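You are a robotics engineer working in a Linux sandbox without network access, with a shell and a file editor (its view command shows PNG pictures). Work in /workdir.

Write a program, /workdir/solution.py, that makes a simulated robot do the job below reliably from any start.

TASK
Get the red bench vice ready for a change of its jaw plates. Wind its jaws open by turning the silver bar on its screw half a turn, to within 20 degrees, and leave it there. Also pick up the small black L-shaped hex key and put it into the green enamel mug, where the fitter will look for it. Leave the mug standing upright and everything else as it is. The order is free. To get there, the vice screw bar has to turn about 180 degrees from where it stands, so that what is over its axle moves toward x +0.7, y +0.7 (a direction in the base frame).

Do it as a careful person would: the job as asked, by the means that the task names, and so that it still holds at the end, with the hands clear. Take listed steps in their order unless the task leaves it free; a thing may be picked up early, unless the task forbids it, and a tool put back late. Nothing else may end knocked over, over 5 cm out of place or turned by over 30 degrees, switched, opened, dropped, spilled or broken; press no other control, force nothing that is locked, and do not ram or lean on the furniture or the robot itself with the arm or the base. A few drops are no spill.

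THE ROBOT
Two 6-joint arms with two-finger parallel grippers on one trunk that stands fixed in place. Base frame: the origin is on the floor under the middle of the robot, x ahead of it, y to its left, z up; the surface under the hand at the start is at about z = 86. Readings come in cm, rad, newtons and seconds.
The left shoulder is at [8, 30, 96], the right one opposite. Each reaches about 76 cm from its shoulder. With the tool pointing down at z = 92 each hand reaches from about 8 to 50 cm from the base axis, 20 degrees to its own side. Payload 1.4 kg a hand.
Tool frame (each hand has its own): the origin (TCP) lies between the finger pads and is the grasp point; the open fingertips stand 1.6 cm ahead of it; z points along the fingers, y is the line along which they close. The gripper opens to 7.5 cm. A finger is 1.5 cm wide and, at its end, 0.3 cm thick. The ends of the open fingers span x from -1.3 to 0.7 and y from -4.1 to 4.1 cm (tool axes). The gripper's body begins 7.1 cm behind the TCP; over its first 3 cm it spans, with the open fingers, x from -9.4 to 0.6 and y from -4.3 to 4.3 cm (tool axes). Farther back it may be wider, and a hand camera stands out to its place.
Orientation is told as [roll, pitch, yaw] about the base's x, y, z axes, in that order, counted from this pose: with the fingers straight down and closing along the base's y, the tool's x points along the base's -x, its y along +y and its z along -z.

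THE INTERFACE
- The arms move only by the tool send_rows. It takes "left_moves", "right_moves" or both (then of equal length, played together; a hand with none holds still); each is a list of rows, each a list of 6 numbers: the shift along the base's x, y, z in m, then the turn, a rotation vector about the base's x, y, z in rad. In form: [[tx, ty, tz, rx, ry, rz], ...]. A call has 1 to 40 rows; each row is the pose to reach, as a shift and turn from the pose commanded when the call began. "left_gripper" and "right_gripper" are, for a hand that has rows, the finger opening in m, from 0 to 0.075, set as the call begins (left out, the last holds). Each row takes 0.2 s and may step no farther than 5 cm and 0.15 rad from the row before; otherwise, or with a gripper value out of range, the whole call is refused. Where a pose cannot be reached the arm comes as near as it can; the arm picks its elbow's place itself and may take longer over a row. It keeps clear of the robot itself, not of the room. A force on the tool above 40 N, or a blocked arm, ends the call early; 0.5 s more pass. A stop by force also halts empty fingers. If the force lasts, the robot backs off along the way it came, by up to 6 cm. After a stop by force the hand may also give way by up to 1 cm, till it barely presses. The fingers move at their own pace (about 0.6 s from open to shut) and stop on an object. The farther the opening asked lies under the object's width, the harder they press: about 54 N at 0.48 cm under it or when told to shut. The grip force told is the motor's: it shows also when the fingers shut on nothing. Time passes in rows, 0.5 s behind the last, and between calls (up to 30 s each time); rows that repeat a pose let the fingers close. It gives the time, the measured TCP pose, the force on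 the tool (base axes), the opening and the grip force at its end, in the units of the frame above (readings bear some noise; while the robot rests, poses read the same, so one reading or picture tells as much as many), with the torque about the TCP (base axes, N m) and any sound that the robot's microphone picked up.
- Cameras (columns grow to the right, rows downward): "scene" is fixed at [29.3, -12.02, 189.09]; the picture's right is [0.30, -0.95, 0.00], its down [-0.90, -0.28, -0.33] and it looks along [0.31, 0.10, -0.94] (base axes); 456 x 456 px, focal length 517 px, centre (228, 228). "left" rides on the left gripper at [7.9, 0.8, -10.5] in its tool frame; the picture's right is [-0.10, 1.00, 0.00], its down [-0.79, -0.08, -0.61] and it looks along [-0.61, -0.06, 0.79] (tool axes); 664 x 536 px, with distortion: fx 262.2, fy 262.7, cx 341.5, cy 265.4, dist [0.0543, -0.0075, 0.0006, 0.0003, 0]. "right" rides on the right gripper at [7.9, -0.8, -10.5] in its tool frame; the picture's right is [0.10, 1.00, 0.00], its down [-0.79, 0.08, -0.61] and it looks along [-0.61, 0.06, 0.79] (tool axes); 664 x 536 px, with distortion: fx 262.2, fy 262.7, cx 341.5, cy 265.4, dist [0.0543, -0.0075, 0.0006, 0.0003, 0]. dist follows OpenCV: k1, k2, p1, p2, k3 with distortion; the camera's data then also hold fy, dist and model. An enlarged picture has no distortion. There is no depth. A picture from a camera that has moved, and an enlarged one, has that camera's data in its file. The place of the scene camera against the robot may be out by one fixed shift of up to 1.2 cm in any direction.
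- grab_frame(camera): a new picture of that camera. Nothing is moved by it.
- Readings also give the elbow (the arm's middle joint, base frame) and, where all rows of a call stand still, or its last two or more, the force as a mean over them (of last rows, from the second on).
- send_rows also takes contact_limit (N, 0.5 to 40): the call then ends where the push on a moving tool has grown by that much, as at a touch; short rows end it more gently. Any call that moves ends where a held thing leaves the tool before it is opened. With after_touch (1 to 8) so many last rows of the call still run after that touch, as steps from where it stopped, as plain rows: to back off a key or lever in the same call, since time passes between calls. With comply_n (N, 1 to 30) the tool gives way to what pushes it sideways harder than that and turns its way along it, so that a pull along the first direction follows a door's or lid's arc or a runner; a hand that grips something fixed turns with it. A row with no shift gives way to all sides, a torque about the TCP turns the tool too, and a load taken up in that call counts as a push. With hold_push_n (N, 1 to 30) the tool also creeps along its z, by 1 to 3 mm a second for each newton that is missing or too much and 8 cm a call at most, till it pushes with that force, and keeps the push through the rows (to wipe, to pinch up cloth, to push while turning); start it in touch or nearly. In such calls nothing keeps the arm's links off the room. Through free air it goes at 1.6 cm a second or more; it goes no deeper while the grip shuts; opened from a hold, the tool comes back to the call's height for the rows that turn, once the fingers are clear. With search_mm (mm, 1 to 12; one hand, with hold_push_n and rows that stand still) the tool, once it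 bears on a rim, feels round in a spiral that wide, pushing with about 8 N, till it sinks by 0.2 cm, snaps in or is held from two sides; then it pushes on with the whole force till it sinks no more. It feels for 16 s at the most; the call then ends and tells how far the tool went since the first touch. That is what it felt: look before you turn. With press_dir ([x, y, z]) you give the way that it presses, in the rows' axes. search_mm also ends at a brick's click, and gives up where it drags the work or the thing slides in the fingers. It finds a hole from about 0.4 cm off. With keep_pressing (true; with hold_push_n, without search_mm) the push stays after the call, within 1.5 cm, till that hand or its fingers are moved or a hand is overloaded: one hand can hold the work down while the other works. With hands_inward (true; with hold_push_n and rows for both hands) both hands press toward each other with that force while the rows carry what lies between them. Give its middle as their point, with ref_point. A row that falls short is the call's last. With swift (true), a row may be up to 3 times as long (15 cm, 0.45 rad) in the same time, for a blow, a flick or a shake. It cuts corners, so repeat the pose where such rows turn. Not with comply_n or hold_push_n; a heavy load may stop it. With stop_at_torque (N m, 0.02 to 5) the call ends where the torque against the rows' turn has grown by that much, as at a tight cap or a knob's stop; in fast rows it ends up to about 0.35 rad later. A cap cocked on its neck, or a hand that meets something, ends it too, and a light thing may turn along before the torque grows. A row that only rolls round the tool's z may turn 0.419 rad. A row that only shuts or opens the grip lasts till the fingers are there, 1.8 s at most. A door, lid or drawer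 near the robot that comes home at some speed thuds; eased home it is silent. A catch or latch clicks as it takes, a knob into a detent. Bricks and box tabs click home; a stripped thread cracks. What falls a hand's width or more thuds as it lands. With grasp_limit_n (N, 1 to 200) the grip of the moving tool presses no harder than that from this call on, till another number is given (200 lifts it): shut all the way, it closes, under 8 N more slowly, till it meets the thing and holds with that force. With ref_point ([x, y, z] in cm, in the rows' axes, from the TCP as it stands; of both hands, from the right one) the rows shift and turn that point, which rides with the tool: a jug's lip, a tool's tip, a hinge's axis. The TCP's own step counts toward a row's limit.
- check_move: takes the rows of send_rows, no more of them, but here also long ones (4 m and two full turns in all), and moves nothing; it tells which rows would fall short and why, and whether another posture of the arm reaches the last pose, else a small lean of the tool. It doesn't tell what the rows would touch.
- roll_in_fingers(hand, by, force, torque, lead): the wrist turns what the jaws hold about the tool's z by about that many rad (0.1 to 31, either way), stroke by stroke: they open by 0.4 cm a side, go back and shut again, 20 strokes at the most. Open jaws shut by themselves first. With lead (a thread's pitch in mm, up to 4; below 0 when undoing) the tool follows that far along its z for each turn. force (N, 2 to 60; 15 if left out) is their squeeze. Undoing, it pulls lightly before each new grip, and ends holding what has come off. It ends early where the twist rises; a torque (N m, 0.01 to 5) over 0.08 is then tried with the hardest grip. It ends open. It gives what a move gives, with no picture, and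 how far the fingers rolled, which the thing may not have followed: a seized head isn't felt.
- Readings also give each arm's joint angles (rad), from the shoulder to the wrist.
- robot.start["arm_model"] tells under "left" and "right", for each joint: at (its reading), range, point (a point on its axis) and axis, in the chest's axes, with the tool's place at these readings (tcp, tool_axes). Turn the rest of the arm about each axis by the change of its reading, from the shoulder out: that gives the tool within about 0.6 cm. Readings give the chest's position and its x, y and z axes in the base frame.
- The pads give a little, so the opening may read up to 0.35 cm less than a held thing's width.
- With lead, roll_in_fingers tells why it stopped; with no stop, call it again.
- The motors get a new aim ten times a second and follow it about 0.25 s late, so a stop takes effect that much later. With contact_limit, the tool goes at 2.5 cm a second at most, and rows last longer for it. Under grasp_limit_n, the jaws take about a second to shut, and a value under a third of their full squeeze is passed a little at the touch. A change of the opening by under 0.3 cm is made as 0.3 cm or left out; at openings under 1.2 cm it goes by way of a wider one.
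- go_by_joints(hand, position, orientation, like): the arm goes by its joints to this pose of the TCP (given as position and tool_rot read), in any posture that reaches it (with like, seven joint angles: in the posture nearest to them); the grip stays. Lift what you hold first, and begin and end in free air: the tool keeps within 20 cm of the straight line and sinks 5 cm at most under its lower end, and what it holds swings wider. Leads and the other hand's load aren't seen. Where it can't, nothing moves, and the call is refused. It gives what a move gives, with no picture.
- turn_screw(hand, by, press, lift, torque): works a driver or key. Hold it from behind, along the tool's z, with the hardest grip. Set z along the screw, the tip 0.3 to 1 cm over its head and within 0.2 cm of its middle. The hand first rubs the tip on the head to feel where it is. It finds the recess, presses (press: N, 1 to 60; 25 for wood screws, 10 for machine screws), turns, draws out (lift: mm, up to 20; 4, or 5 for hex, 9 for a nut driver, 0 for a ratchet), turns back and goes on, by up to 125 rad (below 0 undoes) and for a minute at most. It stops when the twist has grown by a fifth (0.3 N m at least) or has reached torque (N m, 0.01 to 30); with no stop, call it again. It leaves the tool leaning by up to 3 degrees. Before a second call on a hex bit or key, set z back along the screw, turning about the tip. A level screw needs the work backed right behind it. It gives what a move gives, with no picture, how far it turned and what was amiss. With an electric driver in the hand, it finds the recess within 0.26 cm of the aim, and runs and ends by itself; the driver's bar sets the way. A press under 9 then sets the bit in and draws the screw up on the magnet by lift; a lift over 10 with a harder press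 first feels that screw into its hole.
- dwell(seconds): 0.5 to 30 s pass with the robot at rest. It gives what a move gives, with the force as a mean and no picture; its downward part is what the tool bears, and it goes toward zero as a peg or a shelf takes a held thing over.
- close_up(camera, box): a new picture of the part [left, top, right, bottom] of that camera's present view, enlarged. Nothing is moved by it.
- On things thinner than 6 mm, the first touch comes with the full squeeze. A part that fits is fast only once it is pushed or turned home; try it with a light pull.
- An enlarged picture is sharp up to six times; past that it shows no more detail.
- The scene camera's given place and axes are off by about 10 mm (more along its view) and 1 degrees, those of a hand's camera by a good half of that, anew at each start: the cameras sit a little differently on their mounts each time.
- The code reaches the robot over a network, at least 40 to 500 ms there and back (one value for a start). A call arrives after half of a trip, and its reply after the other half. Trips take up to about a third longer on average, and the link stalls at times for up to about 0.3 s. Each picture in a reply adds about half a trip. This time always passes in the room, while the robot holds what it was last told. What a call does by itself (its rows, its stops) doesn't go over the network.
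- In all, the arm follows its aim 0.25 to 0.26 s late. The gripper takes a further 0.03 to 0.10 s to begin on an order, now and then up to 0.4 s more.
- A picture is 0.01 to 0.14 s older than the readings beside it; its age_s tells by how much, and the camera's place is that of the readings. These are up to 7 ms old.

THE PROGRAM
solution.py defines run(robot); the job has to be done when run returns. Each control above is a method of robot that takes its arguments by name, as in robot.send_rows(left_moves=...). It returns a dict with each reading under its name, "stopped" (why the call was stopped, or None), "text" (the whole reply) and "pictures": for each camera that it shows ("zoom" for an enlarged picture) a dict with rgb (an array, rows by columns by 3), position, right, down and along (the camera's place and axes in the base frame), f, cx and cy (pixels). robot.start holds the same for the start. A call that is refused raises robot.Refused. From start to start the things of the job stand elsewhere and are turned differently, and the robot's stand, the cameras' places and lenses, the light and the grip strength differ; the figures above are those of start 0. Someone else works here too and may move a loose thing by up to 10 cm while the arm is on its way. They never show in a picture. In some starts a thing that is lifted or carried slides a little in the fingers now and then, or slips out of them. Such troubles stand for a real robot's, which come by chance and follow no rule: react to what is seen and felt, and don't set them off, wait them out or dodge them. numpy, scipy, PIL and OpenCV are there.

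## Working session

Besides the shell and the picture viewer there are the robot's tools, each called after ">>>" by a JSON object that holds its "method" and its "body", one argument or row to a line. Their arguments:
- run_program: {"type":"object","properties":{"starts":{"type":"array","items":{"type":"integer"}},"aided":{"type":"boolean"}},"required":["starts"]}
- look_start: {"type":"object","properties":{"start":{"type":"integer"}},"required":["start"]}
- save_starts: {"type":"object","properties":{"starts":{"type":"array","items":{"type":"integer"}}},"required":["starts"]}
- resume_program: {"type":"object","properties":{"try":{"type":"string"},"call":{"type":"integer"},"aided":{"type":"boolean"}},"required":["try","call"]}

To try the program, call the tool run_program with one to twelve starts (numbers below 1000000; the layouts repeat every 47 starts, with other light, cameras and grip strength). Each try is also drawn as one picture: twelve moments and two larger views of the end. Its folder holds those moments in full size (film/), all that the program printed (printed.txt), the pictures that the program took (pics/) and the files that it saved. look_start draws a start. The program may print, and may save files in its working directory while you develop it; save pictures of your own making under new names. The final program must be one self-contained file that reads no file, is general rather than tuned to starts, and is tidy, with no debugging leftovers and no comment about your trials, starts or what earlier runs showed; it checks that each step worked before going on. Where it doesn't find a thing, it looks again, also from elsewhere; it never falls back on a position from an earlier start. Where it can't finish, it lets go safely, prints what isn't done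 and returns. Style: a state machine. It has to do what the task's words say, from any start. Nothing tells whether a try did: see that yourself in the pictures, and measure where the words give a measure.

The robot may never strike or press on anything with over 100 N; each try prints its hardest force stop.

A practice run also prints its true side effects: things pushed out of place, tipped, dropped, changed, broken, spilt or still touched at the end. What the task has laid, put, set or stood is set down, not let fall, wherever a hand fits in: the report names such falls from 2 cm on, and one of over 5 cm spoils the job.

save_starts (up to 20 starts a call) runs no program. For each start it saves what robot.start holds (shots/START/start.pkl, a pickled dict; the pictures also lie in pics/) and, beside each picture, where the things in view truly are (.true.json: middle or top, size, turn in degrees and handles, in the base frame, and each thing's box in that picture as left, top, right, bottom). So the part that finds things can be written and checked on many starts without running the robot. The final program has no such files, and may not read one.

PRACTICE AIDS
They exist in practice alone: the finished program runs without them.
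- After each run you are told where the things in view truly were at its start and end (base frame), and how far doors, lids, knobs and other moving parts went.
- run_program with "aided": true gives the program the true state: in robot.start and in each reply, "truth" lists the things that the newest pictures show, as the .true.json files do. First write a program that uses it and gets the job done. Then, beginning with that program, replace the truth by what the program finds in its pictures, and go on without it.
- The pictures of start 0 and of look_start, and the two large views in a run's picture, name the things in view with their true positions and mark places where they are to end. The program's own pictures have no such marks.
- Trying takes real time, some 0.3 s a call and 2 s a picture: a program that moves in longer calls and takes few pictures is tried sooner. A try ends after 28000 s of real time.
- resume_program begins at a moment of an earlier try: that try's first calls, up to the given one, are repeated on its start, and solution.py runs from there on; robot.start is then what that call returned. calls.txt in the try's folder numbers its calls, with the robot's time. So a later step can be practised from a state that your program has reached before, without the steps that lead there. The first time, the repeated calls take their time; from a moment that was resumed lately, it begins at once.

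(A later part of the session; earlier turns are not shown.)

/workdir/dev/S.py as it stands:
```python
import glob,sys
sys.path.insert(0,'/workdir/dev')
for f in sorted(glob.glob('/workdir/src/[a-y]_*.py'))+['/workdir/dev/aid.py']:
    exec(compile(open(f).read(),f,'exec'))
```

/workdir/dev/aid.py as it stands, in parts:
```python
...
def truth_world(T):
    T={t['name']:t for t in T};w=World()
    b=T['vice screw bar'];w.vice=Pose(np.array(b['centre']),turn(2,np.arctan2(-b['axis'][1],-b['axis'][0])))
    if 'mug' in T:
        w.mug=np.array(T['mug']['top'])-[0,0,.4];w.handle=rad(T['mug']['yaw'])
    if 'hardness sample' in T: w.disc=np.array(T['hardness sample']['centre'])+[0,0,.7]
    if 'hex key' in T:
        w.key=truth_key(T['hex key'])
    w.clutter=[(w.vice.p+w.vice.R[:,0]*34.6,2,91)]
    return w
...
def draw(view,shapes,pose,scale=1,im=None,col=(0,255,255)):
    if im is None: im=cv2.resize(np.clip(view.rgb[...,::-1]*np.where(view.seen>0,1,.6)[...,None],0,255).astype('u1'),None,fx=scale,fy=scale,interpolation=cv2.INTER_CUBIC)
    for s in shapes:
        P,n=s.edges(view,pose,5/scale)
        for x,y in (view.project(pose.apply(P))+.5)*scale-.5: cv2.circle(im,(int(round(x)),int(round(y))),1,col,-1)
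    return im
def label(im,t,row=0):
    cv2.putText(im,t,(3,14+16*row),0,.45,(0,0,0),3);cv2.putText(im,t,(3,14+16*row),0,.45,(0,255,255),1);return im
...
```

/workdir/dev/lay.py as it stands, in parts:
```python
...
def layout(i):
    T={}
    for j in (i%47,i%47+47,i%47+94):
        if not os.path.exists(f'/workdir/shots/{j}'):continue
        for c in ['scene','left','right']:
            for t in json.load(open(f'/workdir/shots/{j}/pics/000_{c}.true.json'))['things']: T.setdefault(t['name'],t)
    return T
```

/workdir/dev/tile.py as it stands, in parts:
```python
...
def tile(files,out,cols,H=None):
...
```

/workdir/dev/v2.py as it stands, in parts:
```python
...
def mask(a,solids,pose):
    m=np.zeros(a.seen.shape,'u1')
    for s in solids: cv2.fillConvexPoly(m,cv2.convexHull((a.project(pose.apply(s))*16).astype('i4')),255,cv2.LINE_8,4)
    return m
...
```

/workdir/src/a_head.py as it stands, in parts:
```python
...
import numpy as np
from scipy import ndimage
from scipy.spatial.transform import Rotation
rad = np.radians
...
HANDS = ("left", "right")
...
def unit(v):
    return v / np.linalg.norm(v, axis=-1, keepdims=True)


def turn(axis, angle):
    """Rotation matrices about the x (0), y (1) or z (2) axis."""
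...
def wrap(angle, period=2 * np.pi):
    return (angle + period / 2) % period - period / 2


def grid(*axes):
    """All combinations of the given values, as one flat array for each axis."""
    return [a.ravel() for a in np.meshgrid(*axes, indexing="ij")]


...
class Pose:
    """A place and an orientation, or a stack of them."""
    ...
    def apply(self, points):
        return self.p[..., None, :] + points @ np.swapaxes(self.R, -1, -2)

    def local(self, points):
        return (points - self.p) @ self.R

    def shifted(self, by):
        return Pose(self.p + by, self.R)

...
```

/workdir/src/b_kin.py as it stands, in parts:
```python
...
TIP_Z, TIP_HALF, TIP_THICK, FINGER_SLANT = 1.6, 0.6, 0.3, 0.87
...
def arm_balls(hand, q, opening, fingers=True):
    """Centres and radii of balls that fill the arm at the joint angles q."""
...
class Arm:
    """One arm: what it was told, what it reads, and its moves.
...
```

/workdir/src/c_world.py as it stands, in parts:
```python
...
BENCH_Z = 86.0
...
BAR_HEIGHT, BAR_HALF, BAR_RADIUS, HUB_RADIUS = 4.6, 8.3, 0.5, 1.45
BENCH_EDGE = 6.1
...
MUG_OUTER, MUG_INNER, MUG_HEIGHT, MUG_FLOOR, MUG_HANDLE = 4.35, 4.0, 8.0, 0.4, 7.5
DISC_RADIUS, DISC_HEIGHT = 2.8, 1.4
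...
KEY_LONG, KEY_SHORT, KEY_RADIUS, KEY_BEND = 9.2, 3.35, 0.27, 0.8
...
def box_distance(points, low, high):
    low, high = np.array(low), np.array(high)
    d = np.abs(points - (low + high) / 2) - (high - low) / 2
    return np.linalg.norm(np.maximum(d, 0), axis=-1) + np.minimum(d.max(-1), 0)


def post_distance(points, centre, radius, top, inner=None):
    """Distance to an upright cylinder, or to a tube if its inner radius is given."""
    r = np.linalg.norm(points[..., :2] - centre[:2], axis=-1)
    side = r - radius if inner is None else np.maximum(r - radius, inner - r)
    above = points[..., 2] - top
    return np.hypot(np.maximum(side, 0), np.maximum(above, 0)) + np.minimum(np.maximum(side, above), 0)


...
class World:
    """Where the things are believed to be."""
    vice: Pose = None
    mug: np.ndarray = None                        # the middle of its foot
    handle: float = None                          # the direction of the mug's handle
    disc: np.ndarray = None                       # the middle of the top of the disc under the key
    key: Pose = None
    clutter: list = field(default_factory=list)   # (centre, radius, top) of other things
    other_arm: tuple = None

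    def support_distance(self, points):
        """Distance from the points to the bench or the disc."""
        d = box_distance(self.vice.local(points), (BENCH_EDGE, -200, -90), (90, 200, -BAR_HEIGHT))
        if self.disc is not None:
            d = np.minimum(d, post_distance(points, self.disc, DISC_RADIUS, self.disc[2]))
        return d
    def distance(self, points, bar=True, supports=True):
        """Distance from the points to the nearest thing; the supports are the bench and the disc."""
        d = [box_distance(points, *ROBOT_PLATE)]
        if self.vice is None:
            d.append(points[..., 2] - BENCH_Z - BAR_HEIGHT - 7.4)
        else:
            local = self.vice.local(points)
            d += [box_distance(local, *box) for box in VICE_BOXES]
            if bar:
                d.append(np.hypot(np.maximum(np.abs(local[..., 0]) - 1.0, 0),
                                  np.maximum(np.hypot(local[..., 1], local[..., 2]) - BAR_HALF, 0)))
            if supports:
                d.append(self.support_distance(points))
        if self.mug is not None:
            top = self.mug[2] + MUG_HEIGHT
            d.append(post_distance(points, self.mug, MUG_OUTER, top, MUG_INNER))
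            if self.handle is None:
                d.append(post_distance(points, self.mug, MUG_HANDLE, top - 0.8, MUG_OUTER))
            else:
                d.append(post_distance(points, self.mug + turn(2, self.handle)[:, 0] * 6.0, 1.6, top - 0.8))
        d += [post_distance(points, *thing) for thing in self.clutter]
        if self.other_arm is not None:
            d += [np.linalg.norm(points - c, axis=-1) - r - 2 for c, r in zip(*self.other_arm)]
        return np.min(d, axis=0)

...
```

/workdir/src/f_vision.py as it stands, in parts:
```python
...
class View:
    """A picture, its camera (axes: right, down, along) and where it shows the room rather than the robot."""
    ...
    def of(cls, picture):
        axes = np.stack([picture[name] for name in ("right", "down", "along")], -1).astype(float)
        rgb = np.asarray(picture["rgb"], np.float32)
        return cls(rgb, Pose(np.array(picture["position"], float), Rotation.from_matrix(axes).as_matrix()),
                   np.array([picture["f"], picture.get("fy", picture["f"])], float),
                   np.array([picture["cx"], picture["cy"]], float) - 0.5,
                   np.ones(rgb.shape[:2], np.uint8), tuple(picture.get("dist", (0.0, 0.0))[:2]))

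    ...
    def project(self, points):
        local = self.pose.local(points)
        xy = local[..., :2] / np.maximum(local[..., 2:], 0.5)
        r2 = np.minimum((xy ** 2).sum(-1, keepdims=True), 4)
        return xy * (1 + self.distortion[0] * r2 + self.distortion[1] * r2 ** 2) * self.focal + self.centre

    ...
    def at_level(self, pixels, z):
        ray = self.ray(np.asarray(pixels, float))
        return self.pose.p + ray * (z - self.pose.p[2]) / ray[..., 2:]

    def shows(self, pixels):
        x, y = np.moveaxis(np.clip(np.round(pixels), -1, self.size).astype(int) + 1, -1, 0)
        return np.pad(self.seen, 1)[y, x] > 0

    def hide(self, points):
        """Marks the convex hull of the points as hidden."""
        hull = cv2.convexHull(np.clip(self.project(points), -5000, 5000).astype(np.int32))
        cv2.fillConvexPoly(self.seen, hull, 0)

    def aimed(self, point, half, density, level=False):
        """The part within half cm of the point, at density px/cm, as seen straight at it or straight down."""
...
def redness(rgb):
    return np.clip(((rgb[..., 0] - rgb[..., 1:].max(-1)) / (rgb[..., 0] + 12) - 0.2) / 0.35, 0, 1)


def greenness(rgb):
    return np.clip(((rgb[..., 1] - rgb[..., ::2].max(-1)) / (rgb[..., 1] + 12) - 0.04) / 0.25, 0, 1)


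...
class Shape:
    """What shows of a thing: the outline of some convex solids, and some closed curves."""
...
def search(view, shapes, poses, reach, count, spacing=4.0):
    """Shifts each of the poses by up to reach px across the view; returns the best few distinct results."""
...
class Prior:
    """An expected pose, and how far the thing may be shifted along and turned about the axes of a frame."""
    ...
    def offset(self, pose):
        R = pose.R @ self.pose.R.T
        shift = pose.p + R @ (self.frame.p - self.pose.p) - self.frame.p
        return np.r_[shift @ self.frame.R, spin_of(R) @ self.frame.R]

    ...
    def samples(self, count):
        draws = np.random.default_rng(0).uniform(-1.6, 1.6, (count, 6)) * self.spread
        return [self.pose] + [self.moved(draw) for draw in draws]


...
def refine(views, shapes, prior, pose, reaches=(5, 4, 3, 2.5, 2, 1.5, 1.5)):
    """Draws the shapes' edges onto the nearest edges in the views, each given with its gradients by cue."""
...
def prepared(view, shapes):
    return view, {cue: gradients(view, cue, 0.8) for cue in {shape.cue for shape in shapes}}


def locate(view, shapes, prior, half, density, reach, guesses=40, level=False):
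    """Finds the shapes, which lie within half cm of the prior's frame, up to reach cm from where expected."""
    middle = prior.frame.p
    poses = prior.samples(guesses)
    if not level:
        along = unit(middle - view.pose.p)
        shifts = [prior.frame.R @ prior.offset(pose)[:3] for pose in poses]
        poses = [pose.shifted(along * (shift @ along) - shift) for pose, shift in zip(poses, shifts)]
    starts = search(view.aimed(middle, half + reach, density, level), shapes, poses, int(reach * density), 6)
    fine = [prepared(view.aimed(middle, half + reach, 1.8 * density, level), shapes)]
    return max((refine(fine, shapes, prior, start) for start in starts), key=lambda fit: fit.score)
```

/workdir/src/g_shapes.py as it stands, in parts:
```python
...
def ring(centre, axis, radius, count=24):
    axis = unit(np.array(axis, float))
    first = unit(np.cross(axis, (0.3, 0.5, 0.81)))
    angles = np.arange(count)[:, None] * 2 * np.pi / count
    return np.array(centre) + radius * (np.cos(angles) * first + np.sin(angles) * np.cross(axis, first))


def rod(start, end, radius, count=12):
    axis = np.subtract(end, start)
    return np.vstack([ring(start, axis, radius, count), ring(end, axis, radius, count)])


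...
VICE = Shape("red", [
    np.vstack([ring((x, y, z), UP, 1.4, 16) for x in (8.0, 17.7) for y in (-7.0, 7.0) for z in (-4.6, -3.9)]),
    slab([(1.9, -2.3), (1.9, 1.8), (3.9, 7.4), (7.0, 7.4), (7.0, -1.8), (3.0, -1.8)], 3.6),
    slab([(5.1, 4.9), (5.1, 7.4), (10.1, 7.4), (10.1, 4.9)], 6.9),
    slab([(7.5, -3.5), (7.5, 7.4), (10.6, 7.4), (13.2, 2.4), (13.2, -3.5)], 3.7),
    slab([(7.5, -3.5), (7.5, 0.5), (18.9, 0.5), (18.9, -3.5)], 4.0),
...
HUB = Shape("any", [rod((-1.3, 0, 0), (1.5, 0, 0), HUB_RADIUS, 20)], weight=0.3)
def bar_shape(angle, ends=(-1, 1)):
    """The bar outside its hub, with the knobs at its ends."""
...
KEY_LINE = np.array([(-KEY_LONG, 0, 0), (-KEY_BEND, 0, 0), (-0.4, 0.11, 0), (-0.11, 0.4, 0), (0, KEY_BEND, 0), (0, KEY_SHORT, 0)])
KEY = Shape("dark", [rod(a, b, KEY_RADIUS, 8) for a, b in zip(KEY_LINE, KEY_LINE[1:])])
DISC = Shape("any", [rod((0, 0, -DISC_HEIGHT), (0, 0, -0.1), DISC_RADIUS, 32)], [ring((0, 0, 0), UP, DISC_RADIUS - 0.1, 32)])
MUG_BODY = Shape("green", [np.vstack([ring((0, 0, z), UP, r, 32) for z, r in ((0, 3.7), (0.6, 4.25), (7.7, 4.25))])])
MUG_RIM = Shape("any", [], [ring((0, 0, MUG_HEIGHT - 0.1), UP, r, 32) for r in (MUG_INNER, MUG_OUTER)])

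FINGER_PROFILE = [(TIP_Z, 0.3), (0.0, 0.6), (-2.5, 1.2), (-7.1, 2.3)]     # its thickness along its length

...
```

View /workdir/dev/t.png

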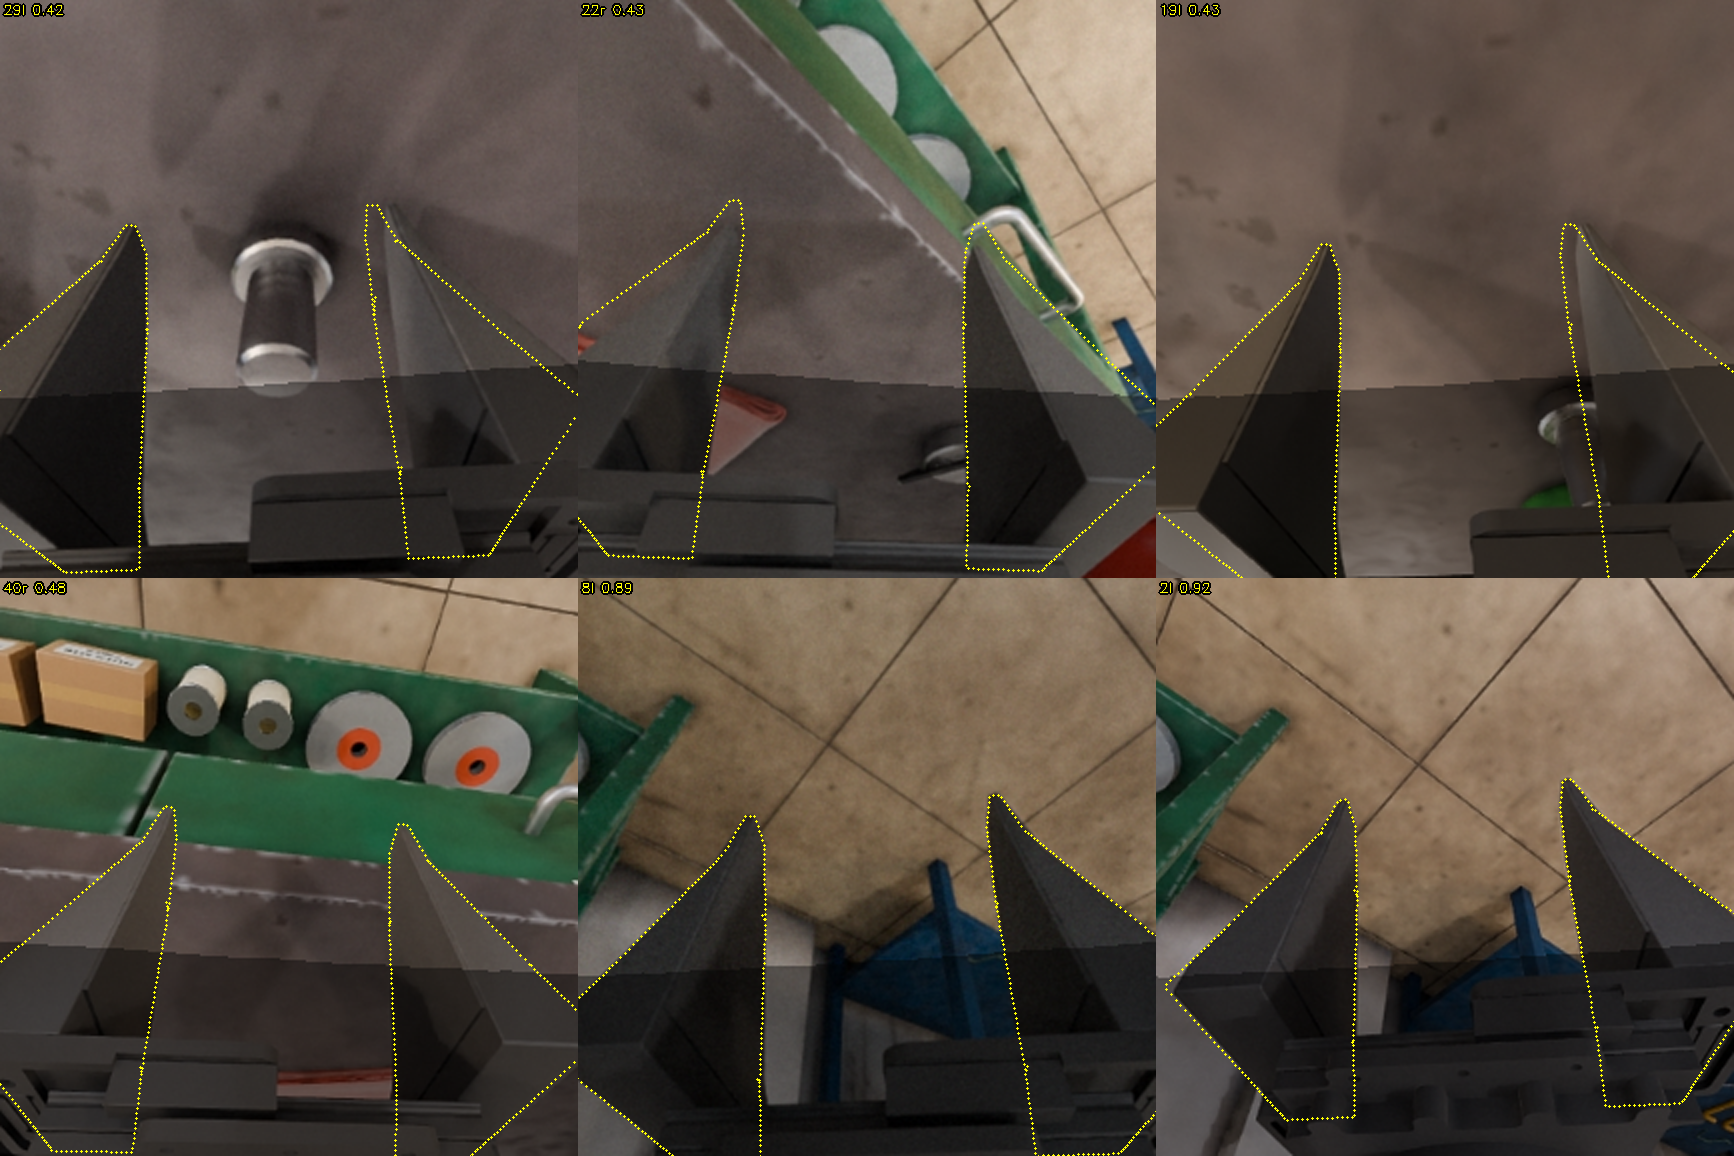

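```bash
cd /workdir && python3 - <<'E'
s=open('src/g_shapes.py').read()
a=s.index('FINGER_PROFILE = ')
s=s[:a]+'''MUG_EAR = rod((4.4, 0, 4.4), (7.5, 0, 4.4), 2.6)

# Along a finger: z, and how far its inner and outer face stand off from the half opening.
FINGER_PROFILE = [(1.5, 0.0, 0.32), (-0.4, 0.05, 0.52), (-4.25, 0.35, 2.0), (-6.0, 0.4, 2.75)]
GRIPPER_BODY = np.array(list(product((0.8, -9.4), (-7.0, 0.0, 7.0), (-5.7, -9.0, -12.0))))


def finger_shape(opening, margin=0.0):
    return Shape("any", [np.array([(x, side * (opening / 2 + y), z + margin) for z, inner, outer in pair
                                   for y in (inner - margin, outer + margin)
                                   for x in (TIP_HALF, -TIP_HALF - FINGER_SLANT * (1.5 - z))])
                         for side in (-1, 1) for pair in zip(FINGER_PROFILE, FINGER_PROFILE[1:])])
'''
open('src/g_shapes.py','w').write(s)
s=open('src/f_vision.py').read()
a=s.index('def locate(')
s=s[:a]+'''def locate(view, shapes, prior, half, density, reach, guesses=40):
    """Finds the shapes, which lie within half cm of the prior's frame, up to reach cm from where expected."""
    middle = prior.frame.p
    along = unit(middle - view.pose.p)
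    poses = prior.samples(guesses)
    shifts = [prior.frame.R @ prior.offset(pose)[:3] for pose in poses]
    poses = [pose.shifted(along * (shift @ along) - shift) for pose, shift in zip(poses, shifts)]
    starts = search(view.aimed(middle, half + reach, density), shapes, poses, int(reach * density), 6)
    fine = [prepared(view.aimed(middle, half + reach, 1.8 * density), shapes)]
    return max((refine(fine, shapes, prior, start) for start in starts), key=lambda fit: fit.score)


def standing(view, pose, like):
    """The pose moved along the line of sight to the height of another, and tilted like it."""
    p = view.pose.p + (pose.p - view.pose.p) * (like.p[2] - view.pose.p[2]) / (pose.p[2] - view.pose.p[2])
    return Pose(p, turn(2, pose.yaw - like.yaw) @ like.R)


def scan(view, shapes, poses, half, density, reach, count=6):
    """Finds shapes that stand like one of the poses, up to reach cm from it, anywhere on their level."""
    middle = np.mean([pose.apply(shapes[0].solids[0]).mean(0) for pose in poses], 0)
    starts = search(view.aimed(middle, half + reach, density, True), shapes, poses, int(reach * density), count)
    fits = []
    for start in starts:
        fine = [prepared(view.aimed(start.p, 2 * half, 1.5 * density, True), shapes)]
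        fit = refine(fine, shapes, Prior(start, Pose(start.p, np.eye(3)), np.r_[2, 2, 1.5, rad([1, 1, 10])]), start)
        fits.append(replace(fit, pose=standing(view, fit.pose, start)))
    return max(fits, key=lambda fit: fit.score)


'''
open('src/f_vision.py','w').write(s)
E
cat > src/h_scene.py <<'E'
# ------------------------------------------------------------------ finding the things from above


def on_bench(point, height=0.0, yaw=0.0):
    return Pose(np.array([point[0], point[1], BENCH_Z + height]), turn(2, yaw))


def patches(view, mask, level, least):
    """The middles of the mask's patches that cover at least so many cm² on the level, the largest first."""
    _, _, stats, middles = cv2.connectedComponentsWithStats(mask.astype(np.uint8) * view.seen)
    areas = stats[1:, cv2.CC_STAT_AREA] * ((view.pose.p[2] - level) / view.focal[0]) ** 2
    return [view.at_level(middles[i + 1], level) for i in np.argsort(-areas) if areas[i] >= least]


def without(view, *things):
    """The view with some solids, each given with its pose, masked out."""
    view = replace(view, seen=view.seen.copy())
    for solids, pose in things:
        for solid in solids:
            view.hide(pose.apply(solid))
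    return view


def bench_top(view, world, mug=True):
    """The view without the vice, the mug and what lies in front of the bench."""
    front = np.array(list(product((BENCH_EDGE - 1.5, -70), (-70, 70), (-BAR_HEIGHT,))))
    things = [([front] + [solid + 0.3 * np.sign(solid - solid.mean(0)) for solid in VICE.solids], world.vice)]
    if mug and world.mug is not None:
        things.append(([rod((0, 0, 0), (0, 0, MUG_HEIGHT), MUG_OUTER + 0.3, 24)], on_bench(world.mug)))
    return without(view, *things)


def best_of(fits, least):
    best = max(fits, key=lambda fit: fit.score, default=None)
    return best if best is not None and best.score > least else None


def find_vice(view):
    red = cv2.morphologyEx((redness(view.rgb) > 0.5).astype(np.uint8), cv2.MORPH_CLOSE, np.ones((13, 13)))
    fits = []
    for middle in patches(view, red, BENCH_Z + BAR_HEIGHT, 60)[:3]:
        poses = [on_bench(middle - 10 * turn(2, yaw)[:, 0], BAR_HEIGHT, yaw) for yaw in rad(np.arange(0, 360, 6))]
        fits.append(scan(view, [VICE, bar_shape(0), HUB], poses, 14, 3.5, 6, 4))
    return best_of(fits, 0.0)


def leaf_green(rgb):
    """The mug's green, which is yellower than that of the bench's frame."""
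    return (greenness(rgb) > 0.5) & (rgb[..., 0] + 4 > rgb[..., 2])


def find_mug(view):
    fits = [scan(view, [MUG_BODY, MUG_RIM], [on_bench(middle)], 7, 4, 8, 3)
            for middle in patches(view, leaf_green(view.rgb), BENCH_Z + MUG_HEIGHT / 2, 0.6)[:4]]
    return best_of(fits, 0.0)


def find_handle(view, mug):
    """The direction of the green that stands out from the mug's body, if there is any."""
    view = without(view, ([rod((0, 0, 0), (0, 0, MUG_HEIGHT), MUG_OUTER + 0.35, 24)], on_bench(mug)))
    spots = view.at_level(np.argwhere(leaf_green(view.rgb) & (view.seen > 0))[:, ::-1], BENCH_Z + 5) - mug
    spots = spots[np.linalg.norm(spots[:, :2], axis=1) < MUG_HANDLE + 1.5]
    if len(spots) * ((view.pose.p[2] - BENCH_Z) / view.focal[0]) ** 2 < 0.4:
        return None
    return np.arctan2(*np.median(spots, 0)[1::-1])


def bench_colour(view, world):
    spots = world.vice.apply(np.stack(grid(np.arange(9, 45), np.arange(-45, 12), [-BAR_HEIGHT]), -1))
    pixels = view.project(spots)
    x, y = np.round(pixels[view.shows(pixels)]).astype(int).T
    return np.median(view.rgb[y, x], 0)


def standing_out(view, world):
    """Where the picture is clearly lighter than the bench, or red, apart from thin lines."""
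    light = (view.rgb.mean(-1) > 1.45 * bench_colour(view, world).mean()) | (redness(view.rgb) > 0.3)
    light = cv2.morphologyEx(light.astype(np.uint8) * view.seen, cv2.MORPH_OPEN, np.ones((3, 3)))
    return cv2.morphologyEx(light, cv2.MORPH_CLOSE, np.ones((9, 9)))


def find_disc(view, world):
    middles = [p for p in patches(view, standing_out(view, world), BENCH_Z + DISC_HEIGHT, 3)
               if np.linalg.norm(p - world.vice.p) < 50]
    return best_of([scan(view, [DISC], [on_bench(p, DISC_HEIGHT)], 4, 5, 2.5, 1) for p in middles[:10]], 0.0)


def find_clutter(view, world):
    """Boxes round the other things on the bench near the work; cloth is red and low."""
    if world.disc is not None:
        view = without(view, ([rod((0, 0, -DISC_HEIGHT), (0, 0, 0), DISC_RADIUS + 0.6)], on_bench(world.disc, DISC_HEIGHT)))
    if world.handle is not None:
        view = without(view, ([MUG_EAR], on_bench(world.mug, 0, world.handle)))
    boxes = []
    for outline in cv2.findContours(standing_out(view, world), cv2.RETR_LIST, cv2.CHAIN_APPROX_NONE)[0]:
        spots = view.at_level(outline[:, 0], BENCH_Z)
        middle, size, angle = cv2.minAreaRect(spots[:, :2].astype(np.float32))
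        near = np.linalg.norm(spots - world.vice.p, axis=1).min() < 55
        if near and 1.2 < max(size) < 34 and min(size) > 0.8:
            x, y = np.round(outline[:, 0].mean(0)).astype(int)
            height = 1.8 if redness(view.rgb[y, x]) > 0.3 else 6.0
            boxes.append((on_bench(middle, 0, rad(angle)), np.r_[np.maximum(np.array(size) / 2, 1.8), height]))
    return boxes


def at_rest(world, key):
    """The key as it comes to rest at its place: on the bench, on the disc, or on both."""
    face = 1.0 if key.R[2, 2] > 0 else -1.0
    outline = np.vstack([np.linspace(a, b, 2 + int(np.linalg.norm(b - a) / 0.3)) for a, b in zip(KEY_LINE, KEY_LINE[1:])])
    floor = np.full(len(outline), BENCH_Z + KEY_RADIUS)
    if world.disc is not None:
        floor += DISC_HEIGHT * (np.linalg.norm((key.apply(outline) - world.disc)[:, :2], axis=1) < DISC_RADIUS)
    rows = np.c_[np.ones(len(outline)), outline[:, :2]]
    z, rise_x, rise_y = linprog(rows.mean(0), -rows, -floor, bounds=[(None, None), (-0.5, 0.5), (-0.5, 0.5)]).x
    pitch = -np.arcsin(rise_x)
    roll = np.arcsin(rise_y / np.cos(pitch))
    return Pose(np.r_[key.p[:2], z], turn(2, key.yaw) @ turn(1, pitch) @ turn(0, roll if face > 0 else np.pi - roll))


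def find_key(view, world, middle, reach):
    """Looks for the key lying within reach of the middle."""
    turns = [turn(2, yaw) @ turn(0, roll) for yaw in rad(np.arange(0, 360, 5)) for roll in (0, np.pi)]
    poses = [Pose(on_bench(middle, KEY_RADIUS).p - R @ (-KEY_LONG / 2, 0, 0), R) for R in turns]
    fit = scan(view, [KEY], poses, 6, 8, reach, 8)
    for _ in range(3):
        rest = standing(view, fit.pose, at_rest(world, fit.pose))
        fit = scan(view, [KEY], [rest], 6, 12, 0.5, 1)
    return fit


E
sed -i 's/^from scipy import ndimage/from scipy import ndimage\nfrom scipy.optimize import linprog/' src/a_head.py
python3 - <<'E'
s=open('/workdir/src/c_world.py').read()
s=s.replace("d += [post_distance(points, *thing) for thing in self.clutter]","d += [box_distance(pose.local(points), -half, half) for pose, half in self.clutter]")
s=s.replace("# (centre, radius, top) of other things","# the poses and half sizes of boxes round other things")
open('/workdir/src/c_world.py','w').write(s)
s=open('/workdir/dev/aid.py').read()
s=s.replace("w.clutter=[(w.vice.p+w.vice.R[:,0]*34.6,2,91)]","w.clutter=[(on_bench(w.vice.p+w.vice.R[:,0]*34.6),np.array([2,2,5.]))]")
open('/workdir/dev/aid.py','w').write(s)
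E
cat > dev/s1.py <<'E'
from S import *
from tile import tile
from lay import layout
import time
def hide_arms(v,qs):
    for h,q in qs.items():
        c,r=arm_balls(h,q,7.5)
        for p,rr in zip(c,r): v.hide(ring(p,p-v.pose.p,rr+1.5,10))
ims=[]
for i in map(int,sys.argv[1:]):
    st=pickle.load(open(f'shots/{i}/start.pkl','rb'));T=truth_world(layout(i).values());t=time.time()
    v=View.of(st['pictures']['scene']);hide_arms(v,{h:Arm(type('R',(),dict(start=st)),h).q for h in HANDS})
    w=World();f=find_vice(v);w.vice=f.pose;s='%2d vice %.2f %s %4.1f'%(i,f.score,(f.pose.p-T.vice.p)[:2],np.degrees(wrap(f.pose.yaw-T.vice.yaw)))
    im=draw(v,[VICE],w.vice)
    f=find_mug(bench_top(v,w))
    if f:
        w.mug=f.pose.p;w.handle=find_handle(v,w.mug);s+=' | mug %.2f %s %s %s'%(f.score,f.quality,(w.mug-T.mug)[:2] if T.mug is not None else None,None if w.handle is None or T.handle is None else round(np.degrees(wrap(w.handle-T.handle))));draw(v,[MUG_RIM],f.pose,im=im)
    b=bench_top(v,w);f=find_disc(b,w)
    if f: w.disc=f.pose.p;s+=' | disc %.2f %s'%(f.score,(w.disc-T.disc)[:2] if T.disc is not None else None);draw(v,[DISC],f.pose,im=im)
    for p,h in find_clutter(b,w): cv2.polylines(im,[v.project(p.apply(h*np.array([[1,1,0],[1,-1,0],[-1,-1,0],[-1,1,0]]))).astype('i4')],True,(255,0,255) if h[2]>2 else (255,255,0))
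    print(s,'%.0fs'%(time.time()-t),flush=True);ims.append(label(im,str(i)))
tile(ims[:16],'dev/t.png',4)
E
timeout 550 python3 dev/s1.py $(seq 0 15)
```

```text
 0 vice 0.59 [ 0.43 -0.61] -0.1 | mug 0.63 [0.41 0.86] [ 0.48 -1.31] -3 | disc 0.82 [ 0.3  -1.06] 1s
 1 vice 0.62 [-0.13  0.47] -0.6 | mug 0.59 [0.26 0.94] [0.43 1.08] 1 | disc 0.82 [0.17 0.55] 1s
 2 vice 0.71 [-0.04  0.32] -0.3 | mug 0.62 [0.31 0.94] [0.11 0.08] 0 | disc 0.75 [0.02 0.25] 1s
 3 vice 0.73 [-0.49 -0.22]  0.4 | mug 0.63 [0.4  0.86] [-0.64  0.44] 1 | disc 0.80 [-0.33  0.25] 1s
 4 vice 0.66 [-1.25 -0.1 ]  0.3 | mug 0.61 [0.32 0.91] [-0.98 -0.2 ] 0 | disc 0.73 [-1.03 -0.45] 1s
 5 vice 0.57 [1.78 1.17]  1.6 | mug 0.61 [0.39 0.84] [1.59 1.31] 2 | disc 0.74 [1.71 1.39] 1s
 6 vice 0.74 [-0.24 -1.58] -0.3 | mug 0.64 [0.41 0.88] [-0.27 -1.84] 1 | disc 0.82 [-0.04 -1.83] 1s
 7 vice 0.67 [-0.45  1.03]  0.4 | mug 0.47 [0.   0.94] [-0.26  1.08] 0 | disc 0.33 [0.18 3.26] 1s
 8 vice 0.67 [-1.86  0.71] -0.4 | mug 0.63 [0.34 0.93] [-1.68  0.35] -3 | disc 0.79 [-1.98  0.28] 1s
 9 vice 0.72 [ 1.19 -1.53]  0.6 | mug 0.48 [0.01 0.96] [ 0.72 -1.19] 1 | disc 0.88 [ 0.94 -1.07] 1s
10 vice 0.67 [-0.76 -1.  ]  0.3 | mug 0.59 [0.25 0.93] [-0.25 -1.2 ] 0 | disc 0.77 [-0.57 -1.41] 1s
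11 vice 0.69 [ 0.57 -0.66] -2.0 | mug 0.61 [0.36 0.86] [ 1.06 -0.6 ] -1 | disc 0.86 [ 0.9  -0.68] 1s
12 vice 0.74 [-1.29 -0.61] -0.1 | mug 0.64 [0.41 0.91] [-1.32 -0.71] 3 | disc 0.79 [-1.14 -0.71] 1s
13 vice 0.62 [-0.89 -0.68]  0.2 | mug 0.58 [0.33 0.87] [-0.88 -1.47] 0 | disc 0.78 [-0.63 -1.25] 1s
14 vice 0.67 [-0.75 -0.22] -1.3 | mug 0.57 [0.18 0.95] [-0.98 -0.84] -1 | disc 0.89 [-1.24 -0.51] 1s
15 vice 0.65 [-0.71  1.79]  2.1 | mug 0.59 [0.32 0.88] [-1.48  2.43] -1 | disc 0.83 [-0.95  2.3 ] 1s
```

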